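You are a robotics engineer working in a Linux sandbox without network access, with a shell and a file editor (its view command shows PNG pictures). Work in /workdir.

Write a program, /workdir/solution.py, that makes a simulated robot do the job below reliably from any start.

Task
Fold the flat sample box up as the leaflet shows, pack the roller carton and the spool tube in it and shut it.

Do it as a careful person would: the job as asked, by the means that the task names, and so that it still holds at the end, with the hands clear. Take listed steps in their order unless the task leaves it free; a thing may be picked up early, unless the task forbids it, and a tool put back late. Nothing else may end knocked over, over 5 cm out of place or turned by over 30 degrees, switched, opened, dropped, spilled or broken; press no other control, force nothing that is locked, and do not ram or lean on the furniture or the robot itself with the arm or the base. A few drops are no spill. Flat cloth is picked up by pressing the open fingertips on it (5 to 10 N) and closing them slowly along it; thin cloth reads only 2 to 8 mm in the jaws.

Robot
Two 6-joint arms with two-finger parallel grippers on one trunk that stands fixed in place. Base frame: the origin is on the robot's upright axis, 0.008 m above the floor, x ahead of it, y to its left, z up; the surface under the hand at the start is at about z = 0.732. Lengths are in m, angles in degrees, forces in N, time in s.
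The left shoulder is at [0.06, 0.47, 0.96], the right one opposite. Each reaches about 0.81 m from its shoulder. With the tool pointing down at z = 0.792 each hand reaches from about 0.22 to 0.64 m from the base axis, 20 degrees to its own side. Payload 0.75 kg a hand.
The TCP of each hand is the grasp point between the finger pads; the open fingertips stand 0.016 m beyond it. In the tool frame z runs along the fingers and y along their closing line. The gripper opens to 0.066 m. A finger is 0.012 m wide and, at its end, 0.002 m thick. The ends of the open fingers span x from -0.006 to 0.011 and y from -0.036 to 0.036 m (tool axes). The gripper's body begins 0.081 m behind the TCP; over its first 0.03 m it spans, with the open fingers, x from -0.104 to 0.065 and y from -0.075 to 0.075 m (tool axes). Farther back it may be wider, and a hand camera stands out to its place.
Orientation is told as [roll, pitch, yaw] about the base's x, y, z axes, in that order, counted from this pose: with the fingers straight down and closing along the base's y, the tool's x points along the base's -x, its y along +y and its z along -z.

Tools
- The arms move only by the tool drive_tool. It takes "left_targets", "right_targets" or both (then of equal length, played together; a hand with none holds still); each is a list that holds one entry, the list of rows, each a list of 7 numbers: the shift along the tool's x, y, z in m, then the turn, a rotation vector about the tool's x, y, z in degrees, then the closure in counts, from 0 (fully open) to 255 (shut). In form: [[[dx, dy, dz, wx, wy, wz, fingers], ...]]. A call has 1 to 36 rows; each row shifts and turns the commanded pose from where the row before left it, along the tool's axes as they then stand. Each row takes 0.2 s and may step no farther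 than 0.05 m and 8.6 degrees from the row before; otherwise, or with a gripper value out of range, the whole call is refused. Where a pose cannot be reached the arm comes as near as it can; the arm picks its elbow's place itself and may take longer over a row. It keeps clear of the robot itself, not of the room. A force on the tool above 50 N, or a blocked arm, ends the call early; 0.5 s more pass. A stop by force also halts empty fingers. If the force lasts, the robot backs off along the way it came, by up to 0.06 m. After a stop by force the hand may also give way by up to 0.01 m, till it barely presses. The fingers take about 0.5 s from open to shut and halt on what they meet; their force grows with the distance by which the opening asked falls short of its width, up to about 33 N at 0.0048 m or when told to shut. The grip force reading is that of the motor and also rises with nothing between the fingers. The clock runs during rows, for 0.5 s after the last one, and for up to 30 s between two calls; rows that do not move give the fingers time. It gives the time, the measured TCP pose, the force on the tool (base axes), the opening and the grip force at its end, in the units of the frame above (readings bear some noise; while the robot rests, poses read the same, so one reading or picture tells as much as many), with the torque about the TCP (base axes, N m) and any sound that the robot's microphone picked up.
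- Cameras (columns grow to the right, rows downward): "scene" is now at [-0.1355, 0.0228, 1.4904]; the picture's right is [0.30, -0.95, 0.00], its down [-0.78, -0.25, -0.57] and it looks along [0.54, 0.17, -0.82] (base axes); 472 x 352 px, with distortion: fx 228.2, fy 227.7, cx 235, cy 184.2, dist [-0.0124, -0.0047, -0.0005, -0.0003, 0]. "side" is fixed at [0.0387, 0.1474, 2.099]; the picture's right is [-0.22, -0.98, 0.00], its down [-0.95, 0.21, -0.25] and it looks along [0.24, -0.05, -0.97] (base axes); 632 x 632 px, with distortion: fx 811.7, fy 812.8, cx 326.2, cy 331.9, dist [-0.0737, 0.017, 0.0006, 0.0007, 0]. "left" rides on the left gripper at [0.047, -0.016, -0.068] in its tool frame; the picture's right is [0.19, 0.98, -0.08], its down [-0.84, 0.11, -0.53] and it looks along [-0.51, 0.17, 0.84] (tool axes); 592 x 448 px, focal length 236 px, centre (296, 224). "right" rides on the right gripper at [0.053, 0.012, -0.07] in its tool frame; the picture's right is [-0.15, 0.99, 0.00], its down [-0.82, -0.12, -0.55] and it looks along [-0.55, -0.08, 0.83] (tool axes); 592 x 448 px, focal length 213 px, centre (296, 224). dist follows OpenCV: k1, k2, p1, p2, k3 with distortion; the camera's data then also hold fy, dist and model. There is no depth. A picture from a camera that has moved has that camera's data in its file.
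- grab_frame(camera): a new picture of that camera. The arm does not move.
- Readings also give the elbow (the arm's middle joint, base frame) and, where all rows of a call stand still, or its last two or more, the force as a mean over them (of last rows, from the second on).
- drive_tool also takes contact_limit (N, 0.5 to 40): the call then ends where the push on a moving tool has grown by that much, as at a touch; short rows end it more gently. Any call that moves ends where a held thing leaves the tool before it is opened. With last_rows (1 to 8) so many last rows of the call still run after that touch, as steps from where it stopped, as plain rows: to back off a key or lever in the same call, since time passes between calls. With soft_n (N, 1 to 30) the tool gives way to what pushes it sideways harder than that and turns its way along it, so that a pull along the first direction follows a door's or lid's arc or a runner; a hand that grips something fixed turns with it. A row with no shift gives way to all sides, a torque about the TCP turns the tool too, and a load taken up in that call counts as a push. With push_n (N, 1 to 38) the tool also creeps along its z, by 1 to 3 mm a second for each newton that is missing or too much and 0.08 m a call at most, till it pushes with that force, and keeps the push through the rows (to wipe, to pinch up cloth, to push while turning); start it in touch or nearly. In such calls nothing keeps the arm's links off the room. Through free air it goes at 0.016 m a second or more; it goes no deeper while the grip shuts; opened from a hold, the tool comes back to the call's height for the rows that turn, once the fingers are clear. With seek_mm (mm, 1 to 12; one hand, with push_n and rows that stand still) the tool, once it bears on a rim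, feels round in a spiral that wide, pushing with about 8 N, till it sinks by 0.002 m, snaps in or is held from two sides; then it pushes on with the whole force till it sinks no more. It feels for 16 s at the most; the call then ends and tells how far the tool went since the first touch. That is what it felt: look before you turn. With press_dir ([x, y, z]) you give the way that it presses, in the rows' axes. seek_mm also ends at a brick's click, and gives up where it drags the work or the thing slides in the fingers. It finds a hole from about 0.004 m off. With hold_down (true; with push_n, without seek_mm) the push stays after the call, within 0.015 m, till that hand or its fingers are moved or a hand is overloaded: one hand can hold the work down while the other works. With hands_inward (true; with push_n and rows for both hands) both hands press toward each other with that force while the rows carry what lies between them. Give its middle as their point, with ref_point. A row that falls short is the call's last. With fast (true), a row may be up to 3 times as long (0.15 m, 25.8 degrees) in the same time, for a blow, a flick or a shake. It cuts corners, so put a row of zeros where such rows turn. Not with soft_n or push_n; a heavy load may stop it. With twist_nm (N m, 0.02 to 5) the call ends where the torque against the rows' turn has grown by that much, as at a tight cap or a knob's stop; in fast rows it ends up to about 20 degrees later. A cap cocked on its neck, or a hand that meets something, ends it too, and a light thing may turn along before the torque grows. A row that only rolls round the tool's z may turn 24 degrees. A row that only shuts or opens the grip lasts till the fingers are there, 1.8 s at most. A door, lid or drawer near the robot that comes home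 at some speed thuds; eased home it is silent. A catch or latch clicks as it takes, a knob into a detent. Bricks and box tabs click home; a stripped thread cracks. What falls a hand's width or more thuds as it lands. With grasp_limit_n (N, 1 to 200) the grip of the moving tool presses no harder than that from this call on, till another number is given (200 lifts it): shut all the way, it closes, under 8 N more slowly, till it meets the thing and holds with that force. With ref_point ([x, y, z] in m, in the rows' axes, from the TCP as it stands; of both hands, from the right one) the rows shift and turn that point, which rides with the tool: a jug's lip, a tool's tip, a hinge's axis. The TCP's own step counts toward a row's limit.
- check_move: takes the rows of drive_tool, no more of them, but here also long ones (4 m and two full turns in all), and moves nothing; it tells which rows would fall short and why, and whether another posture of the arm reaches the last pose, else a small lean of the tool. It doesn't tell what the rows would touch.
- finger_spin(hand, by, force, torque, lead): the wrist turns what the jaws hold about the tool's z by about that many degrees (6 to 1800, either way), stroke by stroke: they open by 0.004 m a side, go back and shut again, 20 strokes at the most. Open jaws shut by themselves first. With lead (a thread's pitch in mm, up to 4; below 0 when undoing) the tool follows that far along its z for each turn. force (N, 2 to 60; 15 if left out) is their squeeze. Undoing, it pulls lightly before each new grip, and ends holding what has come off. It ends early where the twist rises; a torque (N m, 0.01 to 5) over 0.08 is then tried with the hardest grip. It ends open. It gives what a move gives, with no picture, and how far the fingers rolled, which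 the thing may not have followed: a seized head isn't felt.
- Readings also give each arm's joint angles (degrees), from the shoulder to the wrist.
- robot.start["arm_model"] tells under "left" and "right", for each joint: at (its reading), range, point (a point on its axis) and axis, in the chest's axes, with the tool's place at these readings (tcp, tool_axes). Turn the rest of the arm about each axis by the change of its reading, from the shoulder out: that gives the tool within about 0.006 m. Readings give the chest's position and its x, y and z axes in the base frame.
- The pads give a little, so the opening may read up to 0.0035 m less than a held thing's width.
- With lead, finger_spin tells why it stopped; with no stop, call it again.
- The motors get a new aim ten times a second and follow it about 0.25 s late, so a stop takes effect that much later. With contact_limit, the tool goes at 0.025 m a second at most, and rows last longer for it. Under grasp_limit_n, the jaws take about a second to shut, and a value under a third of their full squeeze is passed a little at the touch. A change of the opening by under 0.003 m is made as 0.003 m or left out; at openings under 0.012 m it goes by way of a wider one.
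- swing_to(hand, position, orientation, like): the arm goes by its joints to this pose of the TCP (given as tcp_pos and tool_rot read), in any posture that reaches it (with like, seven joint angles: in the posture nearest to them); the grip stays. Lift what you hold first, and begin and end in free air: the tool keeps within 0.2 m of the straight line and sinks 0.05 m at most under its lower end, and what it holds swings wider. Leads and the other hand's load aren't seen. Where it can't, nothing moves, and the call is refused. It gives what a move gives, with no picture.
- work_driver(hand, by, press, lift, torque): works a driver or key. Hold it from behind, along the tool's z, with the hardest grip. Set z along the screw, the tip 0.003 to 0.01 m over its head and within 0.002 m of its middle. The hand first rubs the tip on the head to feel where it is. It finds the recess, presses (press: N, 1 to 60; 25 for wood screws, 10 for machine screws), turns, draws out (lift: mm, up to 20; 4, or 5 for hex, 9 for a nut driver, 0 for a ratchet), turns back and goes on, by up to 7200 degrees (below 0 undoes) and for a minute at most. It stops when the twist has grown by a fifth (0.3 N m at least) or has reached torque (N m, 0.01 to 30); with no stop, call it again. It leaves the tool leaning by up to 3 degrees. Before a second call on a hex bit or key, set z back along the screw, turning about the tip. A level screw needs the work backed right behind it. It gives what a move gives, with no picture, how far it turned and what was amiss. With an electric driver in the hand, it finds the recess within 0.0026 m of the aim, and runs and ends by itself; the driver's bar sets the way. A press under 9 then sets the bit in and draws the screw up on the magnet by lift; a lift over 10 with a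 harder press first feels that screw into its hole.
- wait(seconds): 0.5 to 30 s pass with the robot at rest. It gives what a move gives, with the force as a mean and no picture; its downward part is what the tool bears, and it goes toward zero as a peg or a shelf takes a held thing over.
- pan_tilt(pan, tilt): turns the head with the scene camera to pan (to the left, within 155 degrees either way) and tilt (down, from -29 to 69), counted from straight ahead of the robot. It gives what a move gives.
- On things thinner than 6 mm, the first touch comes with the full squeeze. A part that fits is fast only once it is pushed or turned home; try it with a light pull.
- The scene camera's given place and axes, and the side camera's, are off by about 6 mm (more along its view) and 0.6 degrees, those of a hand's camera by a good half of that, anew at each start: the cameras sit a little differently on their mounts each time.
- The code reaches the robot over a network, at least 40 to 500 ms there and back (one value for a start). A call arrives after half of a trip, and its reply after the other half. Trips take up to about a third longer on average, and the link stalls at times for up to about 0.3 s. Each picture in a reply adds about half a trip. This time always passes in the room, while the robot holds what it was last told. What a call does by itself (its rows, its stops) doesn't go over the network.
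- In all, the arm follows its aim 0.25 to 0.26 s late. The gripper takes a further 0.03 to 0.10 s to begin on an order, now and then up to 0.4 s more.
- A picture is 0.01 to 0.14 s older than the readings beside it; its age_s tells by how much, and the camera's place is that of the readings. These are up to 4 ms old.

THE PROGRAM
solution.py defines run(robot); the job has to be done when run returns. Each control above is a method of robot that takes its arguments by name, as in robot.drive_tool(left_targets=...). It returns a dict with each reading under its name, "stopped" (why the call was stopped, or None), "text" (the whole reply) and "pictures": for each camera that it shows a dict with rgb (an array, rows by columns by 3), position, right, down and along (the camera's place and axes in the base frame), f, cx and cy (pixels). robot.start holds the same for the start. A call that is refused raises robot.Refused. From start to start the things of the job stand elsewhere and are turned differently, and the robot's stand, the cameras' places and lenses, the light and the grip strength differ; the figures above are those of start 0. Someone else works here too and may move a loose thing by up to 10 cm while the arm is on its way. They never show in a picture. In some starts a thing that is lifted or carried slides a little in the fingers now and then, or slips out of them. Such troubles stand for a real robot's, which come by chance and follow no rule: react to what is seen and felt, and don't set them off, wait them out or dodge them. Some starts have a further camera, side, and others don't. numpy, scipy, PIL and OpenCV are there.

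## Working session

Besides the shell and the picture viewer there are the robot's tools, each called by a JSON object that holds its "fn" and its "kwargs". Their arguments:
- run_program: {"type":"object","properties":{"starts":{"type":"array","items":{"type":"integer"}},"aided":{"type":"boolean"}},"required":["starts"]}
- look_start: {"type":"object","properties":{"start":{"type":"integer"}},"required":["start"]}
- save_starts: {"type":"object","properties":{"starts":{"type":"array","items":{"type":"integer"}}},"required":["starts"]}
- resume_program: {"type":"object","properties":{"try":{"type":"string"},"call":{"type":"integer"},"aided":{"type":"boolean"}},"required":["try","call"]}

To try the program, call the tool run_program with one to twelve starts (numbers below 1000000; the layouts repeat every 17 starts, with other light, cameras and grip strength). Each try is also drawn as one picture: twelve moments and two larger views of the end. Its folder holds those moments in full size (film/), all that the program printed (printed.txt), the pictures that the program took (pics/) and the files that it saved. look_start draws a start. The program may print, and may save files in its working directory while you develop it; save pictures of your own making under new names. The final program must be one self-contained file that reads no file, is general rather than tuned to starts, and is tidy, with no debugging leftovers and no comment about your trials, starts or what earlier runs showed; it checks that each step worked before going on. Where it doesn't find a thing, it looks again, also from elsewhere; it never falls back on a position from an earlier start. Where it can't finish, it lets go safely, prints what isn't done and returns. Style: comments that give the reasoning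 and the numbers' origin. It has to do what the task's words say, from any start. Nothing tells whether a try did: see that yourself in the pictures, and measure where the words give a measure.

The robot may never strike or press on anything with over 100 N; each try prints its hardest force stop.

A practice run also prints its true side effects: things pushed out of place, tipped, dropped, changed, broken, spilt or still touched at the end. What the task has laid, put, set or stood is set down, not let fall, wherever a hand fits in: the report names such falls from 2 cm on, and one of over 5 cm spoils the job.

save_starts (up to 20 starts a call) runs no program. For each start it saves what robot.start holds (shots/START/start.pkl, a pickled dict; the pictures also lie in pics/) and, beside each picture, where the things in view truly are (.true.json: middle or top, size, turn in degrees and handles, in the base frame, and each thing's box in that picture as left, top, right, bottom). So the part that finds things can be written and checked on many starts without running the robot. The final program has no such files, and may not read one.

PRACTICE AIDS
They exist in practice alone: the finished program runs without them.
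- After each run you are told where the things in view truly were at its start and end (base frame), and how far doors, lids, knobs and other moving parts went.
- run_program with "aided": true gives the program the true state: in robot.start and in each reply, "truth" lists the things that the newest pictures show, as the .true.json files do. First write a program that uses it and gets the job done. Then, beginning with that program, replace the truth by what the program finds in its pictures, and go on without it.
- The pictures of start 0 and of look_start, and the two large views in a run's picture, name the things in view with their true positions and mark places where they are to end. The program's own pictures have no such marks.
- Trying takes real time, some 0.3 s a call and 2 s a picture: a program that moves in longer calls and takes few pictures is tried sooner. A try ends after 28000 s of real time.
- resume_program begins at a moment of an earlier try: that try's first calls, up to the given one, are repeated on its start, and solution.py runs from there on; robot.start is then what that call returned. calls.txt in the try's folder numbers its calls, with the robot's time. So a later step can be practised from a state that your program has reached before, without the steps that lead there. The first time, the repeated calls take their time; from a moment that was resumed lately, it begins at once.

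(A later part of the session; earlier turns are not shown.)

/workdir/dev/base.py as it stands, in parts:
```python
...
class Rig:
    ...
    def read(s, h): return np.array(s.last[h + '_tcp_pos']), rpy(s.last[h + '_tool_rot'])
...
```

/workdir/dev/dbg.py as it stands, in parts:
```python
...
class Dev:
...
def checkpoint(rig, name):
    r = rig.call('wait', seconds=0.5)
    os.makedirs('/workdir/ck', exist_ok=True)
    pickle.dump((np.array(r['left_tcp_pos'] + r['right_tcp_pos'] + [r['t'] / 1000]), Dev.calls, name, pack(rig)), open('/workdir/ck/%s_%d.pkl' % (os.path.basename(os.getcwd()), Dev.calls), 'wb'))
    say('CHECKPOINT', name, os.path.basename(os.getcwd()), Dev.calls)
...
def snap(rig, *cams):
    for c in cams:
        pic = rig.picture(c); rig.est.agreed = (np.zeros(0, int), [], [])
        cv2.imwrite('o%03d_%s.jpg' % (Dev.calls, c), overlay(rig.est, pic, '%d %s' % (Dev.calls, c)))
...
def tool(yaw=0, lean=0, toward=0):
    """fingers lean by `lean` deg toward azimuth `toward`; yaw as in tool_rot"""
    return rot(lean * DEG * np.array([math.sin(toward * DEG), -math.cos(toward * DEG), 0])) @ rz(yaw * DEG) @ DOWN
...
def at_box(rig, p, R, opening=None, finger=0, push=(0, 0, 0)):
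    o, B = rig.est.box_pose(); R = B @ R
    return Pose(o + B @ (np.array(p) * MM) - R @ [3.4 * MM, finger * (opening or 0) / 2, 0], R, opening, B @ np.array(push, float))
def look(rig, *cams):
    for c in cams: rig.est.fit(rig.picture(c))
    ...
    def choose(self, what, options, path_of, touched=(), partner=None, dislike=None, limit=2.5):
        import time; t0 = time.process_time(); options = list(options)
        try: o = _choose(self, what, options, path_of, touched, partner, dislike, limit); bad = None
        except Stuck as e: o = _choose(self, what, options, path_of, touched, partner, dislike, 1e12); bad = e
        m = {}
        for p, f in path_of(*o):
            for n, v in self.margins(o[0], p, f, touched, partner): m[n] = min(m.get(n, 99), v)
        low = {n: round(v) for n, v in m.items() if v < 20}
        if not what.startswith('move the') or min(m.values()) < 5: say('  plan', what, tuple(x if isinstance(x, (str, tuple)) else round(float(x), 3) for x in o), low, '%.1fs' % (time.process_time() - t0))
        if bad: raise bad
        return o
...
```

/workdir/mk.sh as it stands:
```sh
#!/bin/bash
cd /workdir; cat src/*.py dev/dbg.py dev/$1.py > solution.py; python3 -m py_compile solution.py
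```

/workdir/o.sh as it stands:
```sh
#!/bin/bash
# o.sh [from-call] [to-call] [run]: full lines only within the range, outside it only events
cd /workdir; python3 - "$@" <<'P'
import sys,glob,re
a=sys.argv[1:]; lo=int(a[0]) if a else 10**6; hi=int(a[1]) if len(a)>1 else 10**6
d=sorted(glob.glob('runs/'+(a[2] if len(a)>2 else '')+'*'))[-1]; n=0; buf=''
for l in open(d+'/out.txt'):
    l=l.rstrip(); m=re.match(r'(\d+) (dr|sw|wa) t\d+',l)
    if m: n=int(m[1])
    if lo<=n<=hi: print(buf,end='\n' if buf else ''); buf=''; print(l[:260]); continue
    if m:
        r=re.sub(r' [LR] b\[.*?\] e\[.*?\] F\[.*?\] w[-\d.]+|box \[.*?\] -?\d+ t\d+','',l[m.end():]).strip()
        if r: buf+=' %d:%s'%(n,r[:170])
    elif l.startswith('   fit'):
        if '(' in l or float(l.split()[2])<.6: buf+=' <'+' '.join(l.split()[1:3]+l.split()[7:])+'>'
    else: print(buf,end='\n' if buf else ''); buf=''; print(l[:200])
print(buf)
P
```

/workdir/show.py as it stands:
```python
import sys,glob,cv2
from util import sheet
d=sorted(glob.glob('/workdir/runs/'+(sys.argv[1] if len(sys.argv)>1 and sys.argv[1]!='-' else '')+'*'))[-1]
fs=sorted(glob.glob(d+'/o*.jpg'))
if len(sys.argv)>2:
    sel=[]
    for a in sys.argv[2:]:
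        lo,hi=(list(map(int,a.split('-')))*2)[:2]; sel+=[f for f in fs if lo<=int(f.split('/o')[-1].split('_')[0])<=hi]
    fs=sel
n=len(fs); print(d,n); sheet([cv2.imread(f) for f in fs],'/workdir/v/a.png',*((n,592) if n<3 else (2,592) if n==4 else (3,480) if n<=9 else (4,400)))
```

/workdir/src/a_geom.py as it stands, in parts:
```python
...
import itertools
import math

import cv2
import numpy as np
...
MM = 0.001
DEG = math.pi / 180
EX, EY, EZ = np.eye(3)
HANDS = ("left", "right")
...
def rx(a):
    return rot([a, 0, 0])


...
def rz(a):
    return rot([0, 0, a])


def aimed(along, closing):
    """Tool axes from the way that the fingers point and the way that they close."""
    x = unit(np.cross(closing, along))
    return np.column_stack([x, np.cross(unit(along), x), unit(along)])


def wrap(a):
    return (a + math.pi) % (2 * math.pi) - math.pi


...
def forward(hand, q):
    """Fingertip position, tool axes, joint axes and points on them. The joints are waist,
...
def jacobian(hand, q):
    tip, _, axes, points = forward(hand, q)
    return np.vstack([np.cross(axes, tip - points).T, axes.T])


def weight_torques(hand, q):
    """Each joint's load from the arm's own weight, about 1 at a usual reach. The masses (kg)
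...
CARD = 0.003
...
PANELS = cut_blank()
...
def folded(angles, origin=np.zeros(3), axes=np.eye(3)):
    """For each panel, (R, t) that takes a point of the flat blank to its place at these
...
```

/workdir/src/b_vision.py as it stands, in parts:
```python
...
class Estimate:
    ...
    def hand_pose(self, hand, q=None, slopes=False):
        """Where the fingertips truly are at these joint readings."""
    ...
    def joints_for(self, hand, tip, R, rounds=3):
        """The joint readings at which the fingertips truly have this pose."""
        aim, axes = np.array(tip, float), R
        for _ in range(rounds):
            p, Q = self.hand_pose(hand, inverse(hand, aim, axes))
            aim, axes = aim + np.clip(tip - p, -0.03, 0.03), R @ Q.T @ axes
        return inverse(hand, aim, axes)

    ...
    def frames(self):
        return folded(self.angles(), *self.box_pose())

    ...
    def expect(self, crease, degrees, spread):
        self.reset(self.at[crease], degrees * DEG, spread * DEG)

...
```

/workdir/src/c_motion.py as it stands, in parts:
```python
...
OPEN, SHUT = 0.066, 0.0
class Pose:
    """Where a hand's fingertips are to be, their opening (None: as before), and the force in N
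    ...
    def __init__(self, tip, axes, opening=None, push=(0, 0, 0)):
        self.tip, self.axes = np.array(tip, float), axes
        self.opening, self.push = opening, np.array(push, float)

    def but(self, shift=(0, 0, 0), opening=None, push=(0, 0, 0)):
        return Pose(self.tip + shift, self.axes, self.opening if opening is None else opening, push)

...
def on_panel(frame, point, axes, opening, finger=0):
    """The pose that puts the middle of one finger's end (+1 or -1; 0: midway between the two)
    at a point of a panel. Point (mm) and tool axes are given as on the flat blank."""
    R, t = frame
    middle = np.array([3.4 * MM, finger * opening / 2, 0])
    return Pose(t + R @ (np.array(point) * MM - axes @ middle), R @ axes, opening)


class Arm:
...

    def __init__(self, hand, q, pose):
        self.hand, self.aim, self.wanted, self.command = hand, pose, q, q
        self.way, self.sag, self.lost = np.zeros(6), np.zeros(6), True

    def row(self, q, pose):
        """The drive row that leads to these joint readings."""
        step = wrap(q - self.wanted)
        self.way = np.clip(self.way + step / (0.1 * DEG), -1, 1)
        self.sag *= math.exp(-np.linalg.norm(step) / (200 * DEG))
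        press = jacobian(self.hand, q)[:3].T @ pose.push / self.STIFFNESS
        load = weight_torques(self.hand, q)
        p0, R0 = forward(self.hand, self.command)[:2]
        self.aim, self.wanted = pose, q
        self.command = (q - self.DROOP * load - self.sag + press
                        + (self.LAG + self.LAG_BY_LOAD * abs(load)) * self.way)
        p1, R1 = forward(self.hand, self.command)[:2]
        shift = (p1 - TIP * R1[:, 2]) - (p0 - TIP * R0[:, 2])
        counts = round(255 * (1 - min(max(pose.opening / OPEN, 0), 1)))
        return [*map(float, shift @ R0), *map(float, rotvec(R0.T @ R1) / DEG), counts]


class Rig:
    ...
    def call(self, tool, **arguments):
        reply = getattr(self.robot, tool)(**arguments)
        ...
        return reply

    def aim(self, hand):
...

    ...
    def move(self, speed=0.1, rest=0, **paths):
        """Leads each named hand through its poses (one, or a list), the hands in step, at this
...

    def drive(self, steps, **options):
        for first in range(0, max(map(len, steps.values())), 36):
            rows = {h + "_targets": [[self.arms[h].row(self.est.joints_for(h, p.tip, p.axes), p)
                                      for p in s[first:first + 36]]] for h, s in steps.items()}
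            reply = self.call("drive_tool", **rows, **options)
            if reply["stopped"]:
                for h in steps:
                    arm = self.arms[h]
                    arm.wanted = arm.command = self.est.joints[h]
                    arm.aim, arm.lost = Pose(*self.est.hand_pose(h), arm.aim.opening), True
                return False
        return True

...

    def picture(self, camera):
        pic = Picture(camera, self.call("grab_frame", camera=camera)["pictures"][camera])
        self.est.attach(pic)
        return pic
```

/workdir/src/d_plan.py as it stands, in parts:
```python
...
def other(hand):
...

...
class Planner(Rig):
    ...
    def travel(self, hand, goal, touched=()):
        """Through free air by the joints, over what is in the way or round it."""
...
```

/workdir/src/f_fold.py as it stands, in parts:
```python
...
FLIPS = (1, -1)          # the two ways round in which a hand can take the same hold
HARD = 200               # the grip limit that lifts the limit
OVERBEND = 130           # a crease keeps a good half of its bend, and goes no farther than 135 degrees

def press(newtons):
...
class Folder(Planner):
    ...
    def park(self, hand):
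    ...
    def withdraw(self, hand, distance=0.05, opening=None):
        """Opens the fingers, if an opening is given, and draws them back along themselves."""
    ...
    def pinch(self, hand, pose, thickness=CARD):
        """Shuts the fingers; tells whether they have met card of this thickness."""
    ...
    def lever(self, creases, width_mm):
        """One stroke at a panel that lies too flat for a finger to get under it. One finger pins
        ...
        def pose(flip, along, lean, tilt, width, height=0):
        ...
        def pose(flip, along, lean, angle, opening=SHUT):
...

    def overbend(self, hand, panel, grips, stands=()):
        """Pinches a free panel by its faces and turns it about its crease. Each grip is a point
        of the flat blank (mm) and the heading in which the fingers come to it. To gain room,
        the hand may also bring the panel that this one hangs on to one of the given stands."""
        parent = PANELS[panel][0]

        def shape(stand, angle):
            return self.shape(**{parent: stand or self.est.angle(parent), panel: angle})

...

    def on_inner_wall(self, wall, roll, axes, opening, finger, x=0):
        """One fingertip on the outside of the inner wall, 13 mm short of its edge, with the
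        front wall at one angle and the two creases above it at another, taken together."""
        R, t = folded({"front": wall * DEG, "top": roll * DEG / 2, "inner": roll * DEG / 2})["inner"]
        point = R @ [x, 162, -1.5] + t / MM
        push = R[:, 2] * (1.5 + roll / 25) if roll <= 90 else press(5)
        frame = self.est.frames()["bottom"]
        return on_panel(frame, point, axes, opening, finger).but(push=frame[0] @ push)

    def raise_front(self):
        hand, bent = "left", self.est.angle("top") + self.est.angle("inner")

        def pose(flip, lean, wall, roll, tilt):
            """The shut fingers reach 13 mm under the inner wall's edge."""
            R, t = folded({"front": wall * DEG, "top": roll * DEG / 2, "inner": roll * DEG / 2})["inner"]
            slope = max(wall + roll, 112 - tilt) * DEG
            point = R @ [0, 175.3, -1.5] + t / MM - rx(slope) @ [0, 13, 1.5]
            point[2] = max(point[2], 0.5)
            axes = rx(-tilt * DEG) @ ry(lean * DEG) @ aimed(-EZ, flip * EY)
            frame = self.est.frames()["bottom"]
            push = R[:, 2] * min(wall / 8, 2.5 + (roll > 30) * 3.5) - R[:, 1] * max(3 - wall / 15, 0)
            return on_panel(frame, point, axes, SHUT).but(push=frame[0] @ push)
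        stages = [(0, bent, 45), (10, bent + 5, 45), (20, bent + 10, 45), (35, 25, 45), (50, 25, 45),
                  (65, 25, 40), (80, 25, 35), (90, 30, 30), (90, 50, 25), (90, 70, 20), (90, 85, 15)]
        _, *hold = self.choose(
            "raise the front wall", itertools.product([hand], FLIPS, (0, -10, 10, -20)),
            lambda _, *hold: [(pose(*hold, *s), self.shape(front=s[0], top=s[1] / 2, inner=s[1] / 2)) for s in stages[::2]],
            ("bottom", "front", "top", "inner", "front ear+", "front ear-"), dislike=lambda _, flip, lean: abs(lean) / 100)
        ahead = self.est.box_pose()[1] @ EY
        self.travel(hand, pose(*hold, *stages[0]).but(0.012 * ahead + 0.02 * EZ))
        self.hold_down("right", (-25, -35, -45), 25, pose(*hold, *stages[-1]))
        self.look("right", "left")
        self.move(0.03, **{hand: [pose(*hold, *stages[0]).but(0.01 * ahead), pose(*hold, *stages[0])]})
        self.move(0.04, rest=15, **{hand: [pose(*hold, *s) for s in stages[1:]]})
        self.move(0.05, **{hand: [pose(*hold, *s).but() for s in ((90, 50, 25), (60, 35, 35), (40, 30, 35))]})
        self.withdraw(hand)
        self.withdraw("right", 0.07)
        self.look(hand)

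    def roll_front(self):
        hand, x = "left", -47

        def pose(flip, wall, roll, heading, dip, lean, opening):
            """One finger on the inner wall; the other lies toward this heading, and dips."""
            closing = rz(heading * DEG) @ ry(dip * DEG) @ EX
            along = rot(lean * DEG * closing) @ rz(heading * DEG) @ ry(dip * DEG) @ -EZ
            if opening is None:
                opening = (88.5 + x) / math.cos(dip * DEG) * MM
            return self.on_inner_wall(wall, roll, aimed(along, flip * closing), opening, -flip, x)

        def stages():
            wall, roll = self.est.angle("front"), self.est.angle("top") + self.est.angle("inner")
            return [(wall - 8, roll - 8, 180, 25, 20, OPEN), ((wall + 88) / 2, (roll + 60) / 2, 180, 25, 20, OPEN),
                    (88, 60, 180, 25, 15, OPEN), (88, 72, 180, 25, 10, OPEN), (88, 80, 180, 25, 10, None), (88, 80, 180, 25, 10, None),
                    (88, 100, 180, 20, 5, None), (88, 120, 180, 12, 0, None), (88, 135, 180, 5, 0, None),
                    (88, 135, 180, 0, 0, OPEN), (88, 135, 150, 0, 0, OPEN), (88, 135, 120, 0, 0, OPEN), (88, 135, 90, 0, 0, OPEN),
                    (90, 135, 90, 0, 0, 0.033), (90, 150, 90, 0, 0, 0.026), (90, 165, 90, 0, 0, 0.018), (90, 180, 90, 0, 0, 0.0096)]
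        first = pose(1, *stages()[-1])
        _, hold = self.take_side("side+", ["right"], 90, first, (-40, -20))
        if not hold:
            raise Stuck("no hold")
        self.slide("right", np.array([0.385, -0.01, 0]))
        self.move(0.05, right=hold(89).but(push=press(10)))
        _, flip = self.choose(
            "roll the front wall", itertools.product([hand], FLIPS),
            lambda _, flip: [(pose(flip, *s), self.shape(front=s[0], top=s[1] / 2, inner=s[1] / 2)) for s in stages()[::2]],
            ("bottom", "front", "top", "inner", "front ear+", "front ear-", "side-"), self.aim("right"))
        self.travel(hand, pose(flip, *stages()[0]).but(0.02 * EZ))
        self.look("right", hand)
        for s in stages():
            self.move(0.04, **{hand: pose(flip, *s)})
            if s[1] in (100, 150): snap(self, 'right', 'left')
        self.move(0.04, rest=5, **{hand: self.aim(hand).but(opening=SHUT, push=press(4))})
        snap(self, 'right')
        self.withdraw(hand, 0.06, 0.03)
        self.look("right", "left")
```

```bash
cd /workdir && python3 - <<'P'
s=open('src/c_motion.py').read()
a=s.index("    def drive(self"); b=s.index("    def picture(")
s=s[:a]+'''    def drive(self, steps, go_on=6, **options):
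        """Plays the steps. The robot also stops when card that both fingers touched gives way;
        that is gone on from so many times. Tells whether all steps were done."""
        while any(steps.values()):
            rows = {h + "_targets": [[self.arms[h].row(self.est.joints_for(h, p.tip, p.axes), p) for p in s[:36]]]
                    for h, s in steps.items()}
            stopped, done = self.call("drive_tool", **rows, **options)["stopped"], 36
            if stopped:
                for hand in HANDS:
                    self.arms[hand].restart(self.est.joints[hand])
                row, go_on = re.search(r"row (\\d+).*held thing", stopped), go_on - 1
                if not row or go_on < 0:
                    for hand in steps:
                        self.arms[hand].aim = Pose(*self.est.hand_pose(hand), self.aim(hand).opening)
                    return False
                count, done = max(map(len, steps.values())), max(int(row[1]) - 2, 0)
                steps = {h: steps.get(h, [self.aim(h)] * count) for h in HANDS}
            steps = {h: s[done:] for h, s in steps.items()}
        return True

'''+s[b:]
a=s.index("    def __init__(self, hand, q, pose)"); b=s.index("        p1, R1 = forward")
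s=s[:a]+'''    def __init__(self, hand, q, pose):
        self.hand, self.aim = hand, pose
        self.restart(q)

    def restart(self, q):
        """A stop makes the measured pose the command, from which the arm then sinks a little."""
        self.wanted, self.lost = q, True
        self.way = np.clip(3 * weight_torques(self.hand, q), -1, 1) * (self.DROOP > 0)
        self.command = q + self.lead(q)

    def lead(self, q):
        load = weight_torques(self.hand, q)
        return (self.LAG + self.LAG_BY_LOAD * abs(load)) * self.way - self.DROOP * load

    def row(self, q, pose):
        """The drive row that leads to these joint readings."""
        self.way = np.clip(self.way + wrap(q - self.wanted) / (0.1 * DEG), -1, 1)
        p0, R0 = forward(self.hand, self.command)[:2]
        self.aim, self.wanted = pose, q
        self.command = q + self.lead(q) + jacobian(self.hand, q)[:3].T @ pose.push / self.STIFFNESS
'''+s[b:]
open('src/c_motion.py','w').write(s)
s=open('src/a_geom.py').read().replace("import math\n","import math\nimport re\n"); open('src/a_geom.py','w').write(s)
s=open('src/f_fold.py').read()
s=s.replace('''                    (88, 135, 180, 0, 0, OPEN), (88, 135, 150, 0, 0, OPEN), (88, 135, 120, 0, 0, OPEN), (88, 135, 90, 0, 0, OPEN),
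                    (90, 135, 90, 0, 0, 0.033), (90, 150, 90, 0, 0, 0.026), (90, 165, 90, 0, 0, 0.018), (90, 180, 90, 0, 0, 0.0096)]''',
'''                    (88, 135, 180, 0, 0, OPEN), (88, 135, 150, -4, 0, OPEN), (88, 135, 120, -8, 0, OPEN), (88, 135, 90, -12, 0, OPEN),
                    (90, 135, 90, -12, 0, 0.042), (90, 150, 90, -12, 0, 0.036)]''')
s=s.replace('''            if s[1] in (100, 150): snap(self, 'right', 'left')
        self.move(0.04, rest=5, **{hand: self.aim(hand).but(opening=SHUT, push=press(4))})
        snap(self, 'right')
        self.withdraw(hand, 0.06, 0.03)''','''        home = pose(flip, 90, 180, 90, -12, 0, 0.017)
        self.move(0.02, rest=2, **{hand: home.but(opening=SHUT, push=press(3))})
        snap(self, 'right', 'left')
        self.move(0.02, rest=2, **{hand: home.but(opening=SHUT, push=press(25))})
        self.withdraw(hand, 0.06, 0.03)''')
s=s.replace("push = R[:, 2] * (1.5 + roll / 25) if roll <= 90 else press(5)","push = R[:, 2] * (1.5 + roll / 20) if roll <= 90 else (0, (roll - 90) / 25, -8)")
s=s.replace("point = R @ [x, 162, -1.5]","point = R @ [x, 163, -1.5]")
s=s.replace("self.move(0.05, right=hold(89).but(push=press(10)))","self.move(0.05, right=hold(89).but(push=press(14)))")
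s=s.replace("opening = (88.5 + x)","opening = (86 + x)")
open('src/f_fold.py','w').write(s)
P
./mk.sh e8
```

```text
(no output)
```

{"fn": "resume_program", "kwargs": {"try": "019_start15", "call": 178, "aided": true}}

```text
start 15: the program ran to its end; ended at 499 s after 33 calls; force stops 0; side effects: sample box left side is still touched; picture: runs/020_start15/film.png
truly, at the start (base frame, m): flat sample box middle [0.48, 0.018, 0.751], turned -177.0 degrees; roller carton middle [0.578, 0.303, 0.759], turned -54.0 degrees; flat sample box inside top [0.48, 0.016, 0.752], turned -177.0 degrees; spool tube middle [0.332, 0.272, 0.76], turned -32.0 degrees; flat sample box right side middle [0.369, 0.012, 0.751], turned to 0.0 degrees (shut 90.0, open 0.0); flat sample box right back ear middle [0.375, -0.086, 0.751], turned to 0.0 degrees (shut 90.0, open 0.0); flat sample box right front ear middle [0.364, 0.112, 0.751], turned to -0.0 degrees (shut 90.0, open 0.0); flat sample box back wall middle [0.485, -0.081, 0.751], turned to -0.0 degrees (shut 90.0, open 0.0); flat sample box right lid wing middle [0.39, -0.182, 0.751], turned to 0.0 degrees (shut 90.0, open 0.0); flat sample box inner wall middle [0.472, 0.17, 0.751], turned to 0.0 degrees (shut 90.0, open 0.0); flat sample box front wall middle [0.475, 0.116, 0.751], turned to -0.0 degrees (shut 90.0, open 0.0); flat sample box wall top middle [0.473, 0.143, 0.751], turned to -0.0 degrees (shut 90.0, open 0.0); flat sample box lid middle [0.49, -0.173, 0.751], turned to 0.0 degrees (shut 90.0, open 0.0); flat sample box left side middle [0.59, 0.023, 0.751], turned to 0.0 degrees (shut 90.0, open 0.0); flat sample box left back ear middle [0.595, -0.074, 0.751], turned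 to 0.0 degrees (shut 90.0, open 0.0); flat sample box left front ear middle [0.585, 0.123, 0.751], turned to -0.0 degrees (shut 90.0, open 0.0)
truly, at the end (base frame, m): flat sample box middle [0.388, -0.011, 0.751], turned 180.0 degrees; roller carton middle [0.578, 0.303, 0.759], turned -54.0 degrees; flat sample box inside top [0.388, -0.013, 0.752], turned 180.0 degrees; spool tube middle [0.302, 0.421, 0.76], turned -32.0 degrees; flat sample box left side middle [0.475, -0.012, 0.775], turned to 88.5 degrees (shut 90.0, open 0.0); flat sample box left back ear middle [0.449, -0.089, 0.775], turned to 75.5 degrees (shut 90.0, open 0.0); flat sample box inner wall middle [0.389, 0.07, 0.804], turned to 59.1 degrees (shut 90.0, open 0.0); flat sample box wall top middle [0.389, 0.093, 0.791], turned to 47.7 degrees (shut 90.0, open 0.0); flat sample box front wall middle [0.389, 0.078, 0.769], turned to 50.5 degrees (shut 90.0, open 0.0); flat sample box right side middle [0.297, -0.011, 0.774], turned to 78.2 degrees (shut 90.0, open 0.0); flat sample box left front ear middle [0.447, 0.061, 0.776], turned to 86.0 degrees (shut 90.0, open 0.0); flat sample box back wall middle [0.387, -0.11, 0.751], turned to 0.0 degrees (shut 90.0, open 0.0); flat sample box right back ear middle [0.322, -0.089, 0.78], turned to 75.0 degrees (shut 90.0, open 0.0); flat sample box left lid wing middle [0.487, -0.206, 0.751], turned to 0.3 degrees (shut 90.0, open 0.0); flat sample box lid middle [0.387, -0.203, 0.751], turned to -0.0 degrees (shut 90.0, open 0.0); flat sample box right lid wing middle [0.286, -0.205, 0.751], turned to 0.3 degrees (shut 90.0, open 0.0)
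truly, parts that move: flat sample box right side turns from 90 (shut) to 0 (open) degrees: 0 at the start, 0 to 89.5 on the way, 78.2 at the end; flat sample box right back ear turns from 90 (shut) to 0 (open) degrees: 0 at the start, 0 to 75.1 on the way, 75 at the end; flat sample box right front ear turns from 90 (shut) to 0 (open) degrees: -0 at the start, -0 to 109.5 on the way, 90 at the end; flat sample box back wall turns from 90 (shut) to 0 (open) degrees: -0 at the start, -0 to 0.6 on the way, 0 at the end; flat sample box right lid wing turns from 90 (shut) to 0 (open) degrees: 0 at the start, 0 to 0.3 on the way, 0.3 at the end; flat sample box inner wall turns from 90 (shut) to 0 (open) degrees: 0 at the start, 0 to 113.9 on the way, 59.1 at the end; flat sample box front wall turns from 90 (shut) to 0 (open) degrees: -0 at the start, -1.2 to 93.8 on the way, 50.5 at the end; flat sample box wall top turns from 90 (shut) to 0 (open) degrees: -0 at the start, -0 to 93.6 on the way, 47.7 at the end
```

```bash
cd /workdir && ./o.sh 192 260; python3 show.py - 195-260
```

```text
restored 178 raised 0.00017320508075687667
  plan take a side ('right', -1.0, -20.0, -30.0) {'other hand': 12, 'card': 3} 0.1s
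 179:be+=76 be-=75 front=51 fe+=76 fe-=76 inner=24 side+=76 side-=73 top=12 183:fe+=86 side+=88
  plan roll the front wall ('left', -1.0) {'wrist': 4, 'deck': 19, 'other hand': 18} 0.1s
 190:front=78 fe+=89 fe-=85 inner=26 side-=70 top=14 191:front=90 fe-=100 inner=37 top=20
192 dr t476 L b[-78.3 37.1 53.7] e[-1.1 -0.2 0.4] F[-1.7 5.1 4.0] w65.5 box [386 -14 751] 1 t0 fe-=103 inner=44 side-=73 top=24
193 dr t477 L b[-72.8 33.0 52.8] e[-6.0 -2.4 -0.6] F[-3.4 5.6 4.4] w42.9 box [387 -16 751] 2 t0 fe-=92 inner=48 side-=85 top=29
194 dr t478 L b[-72.7 32.8 52.6] e[-5.9 -2.6 -0.8] F[-3.3 5.1 3.9] w42.9 box [388 -16 751] 2 t0
195 dr t478 L b[-72.9 30.7 44.1] e[-6.3 -3.0 1.4] F[-3.5 4.4 8.0] w42.9  fe-=95 inner=53 side-=82 top=45
196 dr t480 L b[-71.9 32.8 32.7] e[-5.4 -3.2 -0.3] F[-3.1 2.4 5.9] w39.8  side-=88 top=74
197 dr t481 L b[-70.6 38.8 25.2] e[-4.1 -1.7 -2.0] F[-1.3 0.4 2.9] w40.2 box [388 -11 751] -1 t0 front=87 fe-=89 top=86
198 dr t482 L b[-77.9 40.8 26.6] e[2.1 0.3 -2.3] F[0.3 1.9 2.8] w65.9 box [387 -8 751] -2 t0
199 dr t484 L b[-79.6 56.6 29.7] e[-2.4 -0.8 -1.5] F[-1.2 -0.8 -0.2] w65.9  inner=48
200 dr t486 L b[-69.4 69.3 31.0] e[-3.1 -1.2 -2.5] F[-3.2 3.2 3.0] w65.9  inner=46
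201 dr t488 L b[-52.7 75.7 33.3] e[-2.3 -0.5 -2.5] F[-3.1 2.9 2.4] w65.9
202 dr t490 L b[-51.7 64.6 29.2] e[-1.3 1.2 -3.0] F[-3.2 4.6 3.7] w42.1 box [387 -7 751] -2 t0
203 dr t491 L b[-51.6 67.9 22.2] e[-1.2 0.9 -2.9] F[0.8 -1.7 5.0] w36.7 box [387 -9 751] -1 t0 inner=53 side-=90 top=94
204 dr t493 L b[-51.8 70.3 21.2] e[-1.4 -4.0 5.1] F[1.8 -2.7 3.9] w10.9 box [389 -13 751] 0 t0 front=90 inner=114 side-=88 top=66
207 dr t494 L b[-51.7 70.2 21.2] e[-1.3 -4.1 5.1] F[1.4 -2.2 13.6] w10.5
208 dr t497 L b[-51.2 61.7 73.2] e[-0.8 -0.1 -1.5] F[1.1 -0.1 -2.5] w29.6 box [388 -11 751] 0 t0 front=50 fe+=86 inner=59 side-=78 top=48
   fit right 0.88 [385.7 -13.0 750.4] -0.5 fe-=75(90)
   fit left 0.97 [385.7 -13.1 750.3] -0.4 fe-=75(90)
211 wa t499
CHECKPOINT rolled 020_start15 211

/workdir/runs/020_start15 4
```

View /workdir/v/a.png

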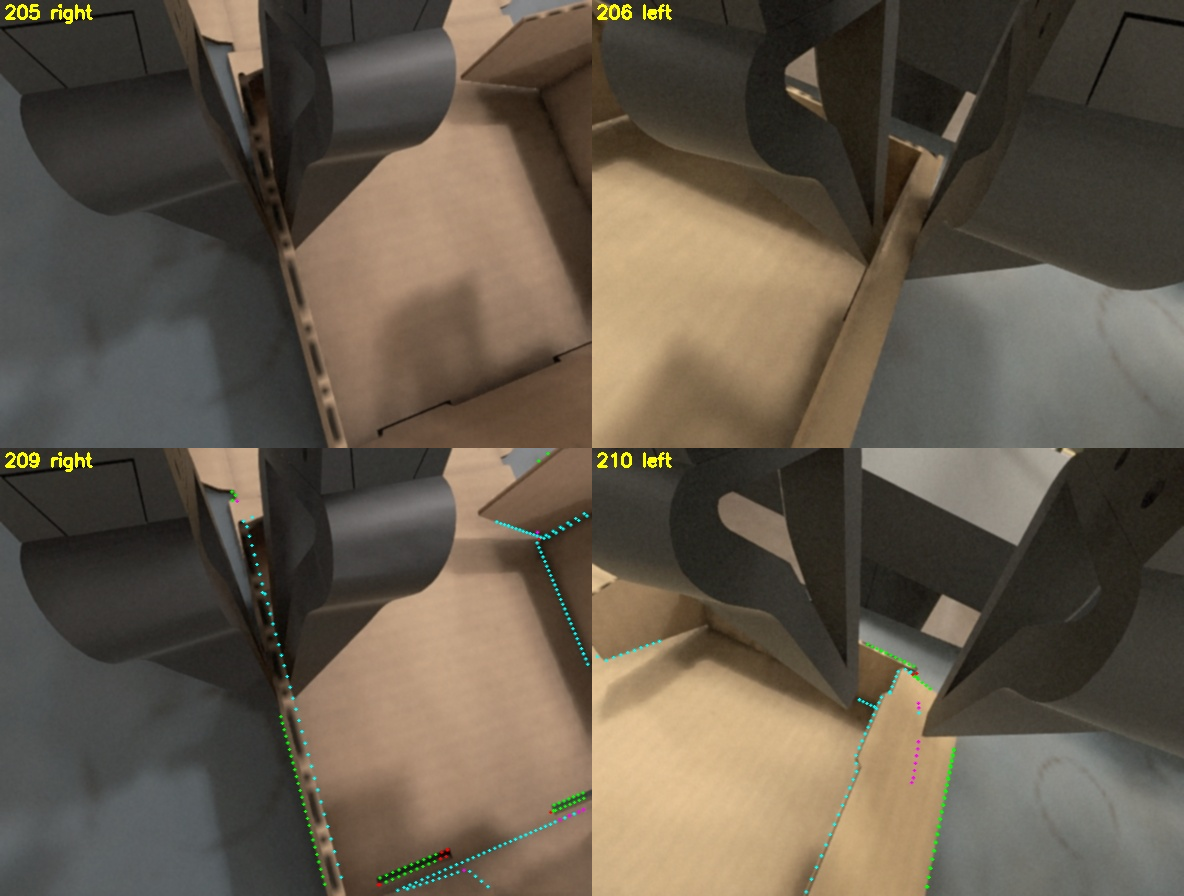

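```bash
cd /workdir && python3 - <<'P'
s=open('src/f_fold.py').read()
s=s.replace('''        snap(self, 'right', 'left')
        self.move(0.02, rest=2, **{hand: home.but(opening=SHUT, push=press(25))})
''','''        checkpoint(self, 'squeezed')
        self.move(0.02, right=hold(91).but(push=press(14)))
        self.move(0.02, rest=3, grasp_limit_n=12, **{hand: home.but(opening=SHUT, push=press(15))})
        self.move(0.02, rest=3, **{hand: home.but(opening=SHUT, push=press(30))})
        self.move(0.02, rest=3, **{hand: home.but(opening=SHUT, push=press(45))})
        snap(self, 'right')
        self.move(0.02, rest=3, grasp_limit_n=8, **{hand: home.but(opening=SHUT, push=press(45))})
        self.move(0.02, rest=3, grasp_limit_n=5, **{hand: home.but(opening=SHUT, push=press(30))})
        snap(self, 'right')
''')
open('src/f_fold.py','w').write(s)
P
./mk.sh e8
```

```text
(no output)
```

{"fn": "resume_program", "kwargs": {"try": "019_start15", "call": 178, "aided": true}}

```text
start 15: the program ran to its end; ended at 507 s after 39 calls; force stops 0; side effects: sample box left side is still touched; picture: runs/021_start15/film.png
truly, at the start (base frame, m): flat sample box middle [0.48, 0.018, 0.751], turned -177.0 degrees; roller carton middle [0.578, 0.303, 0.759], turned -54.0 degrees; flat sample box inside top [0.48, 0.016, 0.752], turned -177.0 degrees; spool tube middle [0.332, 0.272, 0.76], turned -32.0 degrees; flat sample box right side middle [0.369, 0.012, 0.751], turned to 0.0 degrees (shut 90.0, open 0.0); flat sample box right back ear middle [0.375, -0.086, 0.751], turned to 0.0 degrees (shut 90.0, open 0.0); flat sample box right front ear middle [0.364, 0.112, 0.751], turned to -0.0 degrees (shut 90.0, open 0.0); flat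 sample box back wall middle [0.485, -0.081, 0.751], turned to -0.0 degrees (shut 90.0, open 0.0); flat sample box right lid wing middle [0.39, -0.182, 0.751], turned to 0.0 degrees (shut 90.0, open 0.0); flat sample box inner wall middle [0.472, 0.17, 0.751], turned to 0.0 degrees (shut 90.0, open 0.0); flat sample box front wall middle [0.475, 0.116, 0.751], turned to -0.0 degrees (shut 90.0, open 0.0); flat sample box wall top middle [0.473, 0.143, 0.751], turned to -0.0 degrees (shut 90.0, open 0.0); flat sample box lid middle [0.49, -0.173, 0.751], turned to 0.0 degrees (shut 90.0, open 0.0); flat sample box left side middle [0.59, 0.023, 0.751], turned to 0.0 degrees (shut 90.0, open 0.0); flat sample box left back ear middle [0.595, -0.074, 0.751], turned to 0.0 degrees (shut 90.0, open 0.0); flat sample box left front ear middle [0.585, 0.123, 0.751], turned to -0.0 degrees (shut 90.0, open 0.0)
truly, at the end (base frame, m): flat sample box middle [0.387, -0.014, 0.751], turned 179.0 degrees; roller carton middle [0.578, 0.303, 0.759], turned -54.0 degrees; flat sample box inside top [0.387, -0.016, 0.752], turned 179.0 degrees; spool tube middle [0.302, 0.421, 0.76], turned -32.0 degrees; flat sample box left side middle [0.473, -0.015, 0.775], turned to 90.2 degrees (shut 90.0, open 0.0); flat sample box left back ear middle [0.446, -0.093, 0.775], turned to 74.1 degrees (shut 90.0, open 0.0); flat sample box wall top middle [0.387, 0.057, 0.799], turned to 79.6 degrees (shut 90.0, open 0.0); flat sample box right front ear middle [0.33, 0.057, 0.775], turned to 89.6 degrees (shut 90.0, open 0.0); flat sample box inner wall middle [0.387, 0.053, 0.776], turned to 99.4 degrees (shut 90.0, open 0.0); flat sample box front wall middle [0.387, 0.06, 0.775], turned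 to 89.5 degrees (shut 90.0, open 0.0); flat sample box right side middle [0.3, -0.013, 0.775], turned to 88.8 degrees (shut 90.0, open 0.0); flat sample box left front ear middle [0.445, 0.056, 0.775], turned to 89.6 degrees (shut 90.0, open 0.0); flat sample box back wall middle [0.386, -0.112, 0.751], turned to 0.0 degrees (shut 90.0, open 0.0); flat sample box right back ear middle [0.325, -0.091, 0.775], turned to 75.0 degrees (shut 90.0, open 0.0); flat sample box left lid wing middle [0.485, -0.209, 0.751], turned to 0.2 degrees (shut 90.0, open 0.0); flat sample box lid middle [0.385, -0.205, 0.751], turned to -0.0 degrees (shut 90.0, open 0.0)
truly, parts that move: flat sample box right side turns from 90 (shut) to 0 (open) degrees: 0 at the start, 0 to 89.6 on the way, 88.8 at the end; flat sample box right back ear turns from 90 (shut) to 0 (open) degrees: 0 at the start, 0 to 75.1 on the way, 75 at the end; flat sample box right front ear turns from 90 (shut) to 0 (open) degrees: -0 at the start, -0 to 103.2 on the way, 89.6 at the end; flat sample box back wall turns from 90 (shut) to 0 (open) degrees: -0 at the start, -0 to 0.5 on the way, 0 at the end; flat sample box right lid wing turns from 90 (shut) to 0 (open) degrees: 0 at the start, 0 to 0 on the way, 0 at the end; flat sample box inner wall turns from 90 (shut) to 0 (open) degrees: 0 at the start, 0 to 113 on the way, 99.4 at the end; flat sample box front wall turns from 90 (shut) to 0 (open) degrees: -0 at the start, -0 to 90.6 on the way, 89.5 at the end; flat sample box wall top turns from 90 (shut) to 0 (open) degrees: -0 at the start, -0 to 94.3 on the way, 79.6 at the end
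```

```bash
cd /workdir && ./o.sh 203 260; python3 show.py - 195-260
```

```text
restored 178 raised 0.00017320508075687667
  plan take a side ('right', -1.0, -20.0, -30.0) {'other hand': 12, 'card': 3} 0.1s
 179:be+=76 be-=75 front=51 fe+=76 fe-=76 inner=24 side+=76 side-=73 top=12 183:be+=74 fe+=86 side+=88
  plan roll the front wall ('left', -1.0) {'wrist': 4, 'deck': 19, 'other hand': 18} 0.0s
 190:front=78 fe+=89 fe-=85 inner=26 side-=70 top=14 191:front=90 fe-=100 inner=36 top=20 192:fe-=103 inner=44 side-=72 top=24 193:fe-=92 inner=48 side-=85 top=29 195:fe-=95 inner=52 side-=83 top=46 196:side-=87 top=72 197:front=87 fe-=89 side-=89 top=86 199:inner=48 200:inner=46
203 dr t491 L b[-51.8 67.9 21.6] e[-1.4 0.9 -3.5] F[0.3 -0.5 3.8] w36.7 box [387 -9 751] -1 t0 inner=53 side+=90 top=94
204 dr t492 L b[-51.7 70.3 21.4] e[-1.3 -4.0 5.3] F[1.0 -2.6 3.1] w10.5 box [389 -13 751] 0 t0 front=90 inner=113 top=67
205 wa t494
CHECKPOINT squeezed 021_start15 205
206 dr t494 R b[88.7 -28.6 8.1] e[2.5 -5.7 -6.2] F[5.2 5.0 2.5] w2.0 box [387 -14 751] 0 t0
207 dr t496 L b[-52.7 69.4 21.2] e[-2.3 -4.9 5.2] F[2.2 -4.6 8.4] w10.9 box [387 -14 751] -1 t0
208 dr t498 L b[-52.6 69.4 20.8] e[-2.2 -4.9 4.7] F[0.6 -1.2 13.6] w10.9  inner=108 top=72
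209 dr t499 L b[-52.4 69.2 19.6] e[-2.0 -5.1 3.5] F[1.4 -2.1 20.8] w10.9  inner=100 top=80 {'heard': 'click, click'}
211 dr t501 L b[-53.0 69.5 16.4] e[-2.6 -4.9 0.3] F[2.3 -3.8 17.7] w11.7
212 dr t502 L b[-53.7 69.9 15.3] e[-3.3 -4.4 -0.8] F[-0.1 -1.1 7.0] w11.7
214 dr t505 L b[-49.5 60.8 75.1] e[0.9 -1.0 0.3] F[0.5 -0.3 -2.2] w29.6
   fit right 0.63 [384.3 -15.5 750.4] -0.7
   fit left 0.97 [384.2 -15.4 750.4] -0.7
217 wa t507
CHECKPOINT rolled 021_start15 217

/workdir/runs/021_start15 4
```

```bash
cd /workdir
python3 - <<'P'
s=open('src/f_fold.py').read()
a=s.index("    def overbend(self"); b=s.index("    def on_inner_wall")
s=s[:a]+'''    def bend(self, hand, panel, grips, degrees, stands=({},), at_once=False):
        """Pinches a free panel by its faces and turns it about its crease. Each grip is a point
        of the flat blank (mm) and the heading in which the fingers come to it. To gain room,
        the hand also brings the creases below to one of the stands, at once or on the way."""
        def shape(stand, share):
            angles = {c: self.est.angle(c) + (1 if at_once and c != panel else share) * (a - self.est.angle(c))
                      for c, a in {**stand, panel: degrees}.items()}
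            return self.shape(**angles)

        def pose(flip, grip, stand, share, opening=SHUT):
            return on_panel(shape(stand, share)[panel], (*grip[:2], 0), aimed(rz(grip[2] * DEG) @ EX, flip * EZ), opening)

        def astride(flip, grip, stand, back):
            axes = pose(flip, grip, stand, 0).axes
            return Pose(pose(flip, grip, {}, 0).tip - back * axes[:, 2], axes, 0.03)
        _, *hold = self.choose(
            "bend the " + panel, itertools.product([hand], FLIPS, grips, stands),
            lambda _, *hold: [(astride(*hold, 0.04), self.shape())] + [
                (pose(*hold, share, CARD), shape(hold[2], share)) for share in np.linspace(0, 1, 6)],
            (panel,), self.aim(other(hand)), lambda _, flip, grip, stand: 0.08 * stands.index(stand))
        self.travel(hand, astride(*hold, 0.04))
        self.look(hand)
        self.move(0.05, **{hand: astride(*hold, 0)})
        if self.pinch(hand, pose(*hold, 0)):
            self.move(0.06, **{hand: [pose(*hold, share) for share in np.linspace(0, 1, 13)[1:]]})
            self.call("wait", seconds=6)
            eased = max(1 - (1 - KEEPS) * degrees / max(degrees - self.est.angle(panel), 1), 0) + 0.03
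            self.move(0.06, **{hand: [pose(*hold, share) for share in np.linspace(1, eased, 6)[1:]]})
            self.est.expect(panel, KEEPS * degrees, 8)
            if not at_once:
                self.move(0.06, **{hand: pose(*hold, 0)})
        self.withdraw(hand, opening=0.024)
        self.look(hand)

    def fold_ears(self, hand, end):
        way = 1 if end == "front" else -1
        for s, tag in ((1, "+"), (-1, "-")):
            grips = [(s * 116, way * 105, (s > 0) * 180 + s * way * slant) for slant in (-10, 0, 15, 30)]
            self.bend(hand, end + " ear" + tag, grips, OVERBEND, ({}, {"side" + tag: 85}, {"side" + tag: 95}), True)

    def lift(self, hand, creases, stages, hold):
        """Puts the shut fingers under the free edge of a chain of panels and raises it through
        the stages: each gives the creases' angles and the hand's tilt away from the box."""
        _, _, out, outline = PANELS[creases[-1]]
        way, edge = out[1], abs(outline[:, 1]).max() / MM
        length = edge - abs(PANELS[creases[0]][1][1]) / MM

        def pose(flip, x, heading, *stage):
            R, t = folded({c: a * DEG for c, a in zip(creases, stage)})[creases[-1]]
            # The edge rides 13 mm up the fingers' flank, which slopes by 22 degrees.
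            slope = max(sum(stage[:3]), 112 - stage[3]) * DEG
            point = R @ [x, way * edge, -1.5] + t / MM - rx(way * slope) @ [0, 13 * way, 1.5]
            point[2] = max(point[2], 0.5)
            axes = rz(heading * DEG) @ rx(-way * stage[3] * DEG) @ aimed(-EZ, flip * EY)
            frame = self.est.frames()["bottom"]
            push = R[:, 2] * min(stage[0] / 8, 2.5 + 3.5 * (sum(stage[:3]) > 125)) - R @ out * max(3 - stage[0] / 15, 0)
            return on_panel(frame, point, axes, SHUT).but(push=frame[0] @ push * 100 / length)

        def first():
            return [*map(self.est.angle, creases), stages[0][3]]
        _, *grip = self.choose(
            "raise the " + creases[0], itertools.product([hand], FLIPS, (0, -40), (0, -20, 20, -40, 40)),
            lambda _, *grip: [(pose(*grip, *s), self.shape(**dict(zip(creases, s)))) for s in [first()] + stages[::-2][::-1]],
            ("bottom", *creases, creases[0] + " ear+", creases[0] + " ear-"),
            dislike=lambda _, flip, x, heading: abs(heading) / 100 + abs(x) / 200)
        outward = self.est.frames()[creases[-1]][0] @ out
        self.travel(hand, pose(*grip, *first()).but(0.012 * outward + 0.02 * EZ))
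        hold(pose(*grip, *stages[-1]))
        self.look(*HANDS)
        self.move(0.03, **{hand: [pose(*grip, *first()).but(0.01 * outward), pose(*grip, *first())]})
        path = [pose(*grip, *s) for s in stages if s[0] > self.est.angle(creases[0])]
        self.move(0.05, rest=15, **{hand: path})
        self.move(0.06, **{hand: [pose(*grip, *s).but() for s in stages[::-1] if s[0] > 30]})
        self.withdraw(hand)
        for crease, angle in zip(creases, stages[-1]):
            self.est.expect(crease, max(self.est.angle(crease), 0.65 * (angle - 13)), 8)
        self.look(hand)

    def raise_front(self):
        stages = [(wall, roll / 2, roll / 2, tilt) for wall, roll, tilt in (
            (10, 22, 45), (20, 28, 45), (35, 32, 45), (50, 32, 45), (65, 32, 40), (80, 32, 35), (90, 35, 30),
            (90, 50, 25), (90, 70, 20), (90, 85, 15))]
        self.lift("left", ("front", "top", "inner"), stages, functools.partial(self.hold_down, "right", (-25, -35, -45), 25))
        self.withdraw("right", 0.07)

    def raise_back(self):
        self.lever(["flap"], 39.7)
        self.look(self.busy)
        flap = self.est.angle("flap") + 2
        stages = [(wall, min(0.7 * wall, 17), flap, 45) for wall in range(10, 91, 10)] + [(91, 28, flap, 45)]
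        self.lift("right", ("back", "lid", "flap"), stages, functools.partial(self.hold_down, "left", (10, 25), 22))

    def fold_lid_panels(self):
        for s, tag in ((1, "+"), (-1, "-")):
            grips = [(s * 106, -228, 90 + s * slant) for slant in (25, 35, 45, 60)]
            self.bend("right", "wing" + tag, grips, 105, ({}, {"back": 30, "lid": 0}))
        checkpoint(self, 'wings')
        grips = [(x, -282, 90 + slant) for x, slant in ((0, 0), (-30, -20), (-50, -35), (-55, -50), (-55, -60), (50, 35), (55, 50), (55, 60))]
        self.bend("right", "flap", grips, 105, ({}, {"back": 35, "lid": 0}, {"back": 20, "lid": 0}))

'''+s[b:]
a=s.index("    def raise_front(self):\n        hand, bent"); b=s.index("    def roll_front")
s=s[:a]+s[b:]
s=s.replace("OVERBEND = 130           # a crease keeps a good half of its bend, and goes no farther than 135 degrees","KEEPS = 0.58             # the share of a bend that a crease keeps, when it is held for some seconds\nOVERBEND = 130           # a crease goes no farther than 135 degrees")
open('src/f_fold.py','w').write(s)
s=open('dev/dbg.py').read()
s=s.replace("isinstance(x, (str, tuple))","isinstance(x, (str, tuple, dict, type(None)))")
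open('dev/dbg.py','w').write(s)
P
cat > dev/e9.py <<'E'
def experiment(rig, at):
    est = rig.est
    if at == 'rolled':
        rig.withdraw('right', 0.06, 0.03); rig.park('right')
        p = at_box(rig, (0, 70.8, 50), tool(-90), 0.05)
        rig.travel('left', p.but(0.02 * EZ)); rig.look('left'); p = at_box(rig, (0, 70.8, 50), tool(-90), 0.05)
        rig.move(0.03, rest=10, left=[p, p.but(push=press(15)), p.but(push=press(35))]); snap(rig, 'left')
        rig.withdraw('left'); rig.busy = 'left'
        rig.raise_back(); checkpoint(rig, 'back'); at = 'back'
    if at == 'back':
        rig.fold_lid_panels(); checkpoint(rig, 'flap')
E
./mk.sh e9
```

```text
(no output)
```

{"fn": "resume_program", "kwargs": {"try": "021_start15", "call": 217, "aided": true}}

```text
start 15: the program ran to its end; ended at 586 s after 27 calls; force stops 0; side effects: sample box is still touched; picture: runs/022_start15/film.png
truly, at the start (base frame, m): flat sample box middle [0.48, 0.018, 0.751], turned -177.0 degrees; roller carton middle [0.578, 0.303, 0.759], turned -54.0 degrees; flat sample box inside top [0.48, 0.016, 0.752], turned -177.0 degrees; spool tube middle [0.332, 0.272, 0.76], turned -32.0 degrees; flat sample box right side middle [0.369, 0.012, 0.751], turned to 0.0 degrees (shut 90.0, open 0.0); flat sample box right back ear middle [0.375, -0.086, 0.751], turned to 0.0 degrees (shut 90.0, open 0.0); flat sample box right front ear middle [0.364, 0.112, 0.751], turned to -0.0 degrees (shut 90.0, open 0.0); flat sample box back wall middle [0.485, -0.081, 0.751], turned to -0.0 degrees (shut 90.0, open 0.0); flat sample box right lid wing middle [0.39, -0.182, 0.751], turned to 0.0 degrees (shut 90.0, open 0.0); flat sample box inner wall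 middle [0.472, 0.17, 0.751], turned to 0.0 degrees (shut 90.0, open 0.0); flat sample box front wall middle [0.475, 0.116, 0.751], turned to -0.0 degrees (shut 90.0, open 0.0); flat sample box wall top middle [0.473, 0.143, 0.751], turned to -0.0 degrees (shut 90.0, open 0.0); flat sample box lid middle [0.49, -0.173, 0.751], turned to 0.0 degrees (shut 90.0, open 0.0); flat sample box left side middle [0.59, 0.023, 0.751], turned to 0.0 degrees (shut 90.0, open 0.0); flat sample box left back ear middle [0.595, -0.074, 0.751], turned to 0.0 degrees (shut 90.0, open 0.0); flat sample box left front ear middle [0.585, 0.123, 0.751], turned to -0.0 degrees (shut 90.0, open 0.0)
truly, at the end (base frame, m): flat sample box middle [0.388, 0.008, 0.751], turned 180.0 degrees; roller carton middle [0.578, 0.303, 0.759], turned -54.0 degrees; flat sample box inside top [0.388, 0.006, 0.752], turned 180.0 degrees; spool tube middle [0.302, 0.421, 0.76], turned -32.0 degrees; flat sample box inner wall middle [0.388, 0.075, 0.775], turned to 89.5 degrees (shut 90.0, open 0.0); flat sample box front wall middle [0.388, 0.082, 0.775], turned to 89.4 degrees (shut 90.0, open 0.0); flat sample box wall top middle [0.388, 0.079, 0.799], turned to 89.6 degrees (shut 90.0, open 0.0); flat sample box right side middle [0.301, 0.008, 0.775], turned to 89.2 degrees (shut 90.0, open 0.0); flat sample box right front ear middle [0.331, 0.079, 0.775], turned to 89.6 degrees (shut 90.0, open 0.0); flat sample box left front ear middle [0.446, 0.078, 0.775], turned to 89.6 degrees (shut 90.0, open 0.0); flat sample box right back ear middle [0.327, -0.07, 0.775], turned to 74.9 degrees (shut 90.0, open 0.0); flat sample box left side middle [0.475, 0.007, 0.775], turned to 89.1 degrees (shut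 90.0, open 0.0); flat sample box back wall middle [0.387, -0.09, 0.751], turned to -0.0 degrees (shut 90.0, open 0.0); flat sample box left back ear middle [0.448, -0.07, 0.775], turned to 74.5 degrees (shut 90.0, open 0.0); flat sample box lid flap middle [0.387, -0.266, 0.781], turned to 32.4 degrees (shut 90.0, open 0.0); flat sample box lid middle [0.387, -0.183, 0.76], turned to 7.3 degrees (shut 90.0, open 0.0)
truly, parts that move: flat sample box right side turns from 90 (shut) to 0 (open) degrees: 0 at the start, 0 to 89.6 on the way, 89.2 at the end; flat sample box right back ear turns from 90 (shut) to 0 (open) degrees: 0 at the start, 0 to 75.1 on the way, 74.9 at the end; flat sample box right front ear turns from 90 (shut) to 0 (open) degrees: -0 at the start, -0 to 103.2 on the way, 89.6 at the end; flat sample box back wall turns from 90 (shut) to 0 (open) degrees: -0 at the start, -0 to 0.5 on the way, -0 at the end; flat sample box right lid wing turns from 90 (shut) to 0 (open) degrees: 0 at the start, 0 to 0.3 on the way, 0.3 at the end; flat sample box inner wall turns from 90 (shut) to 0 (open) degrees: 0 at the start, 0 to 113 on the way, 89.5 at the end; flat sample box front wall turns from 90 (shut) to 0 (open) degrees: -0 at the start, -0 to 90.6 on the way, 89.4 at the end; flat sample box wall top turns from 90 (shut) to 0 (open) degrees: -0 at the start, -0 to 94.3 on the way, 89.6 at the end
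EXC
```

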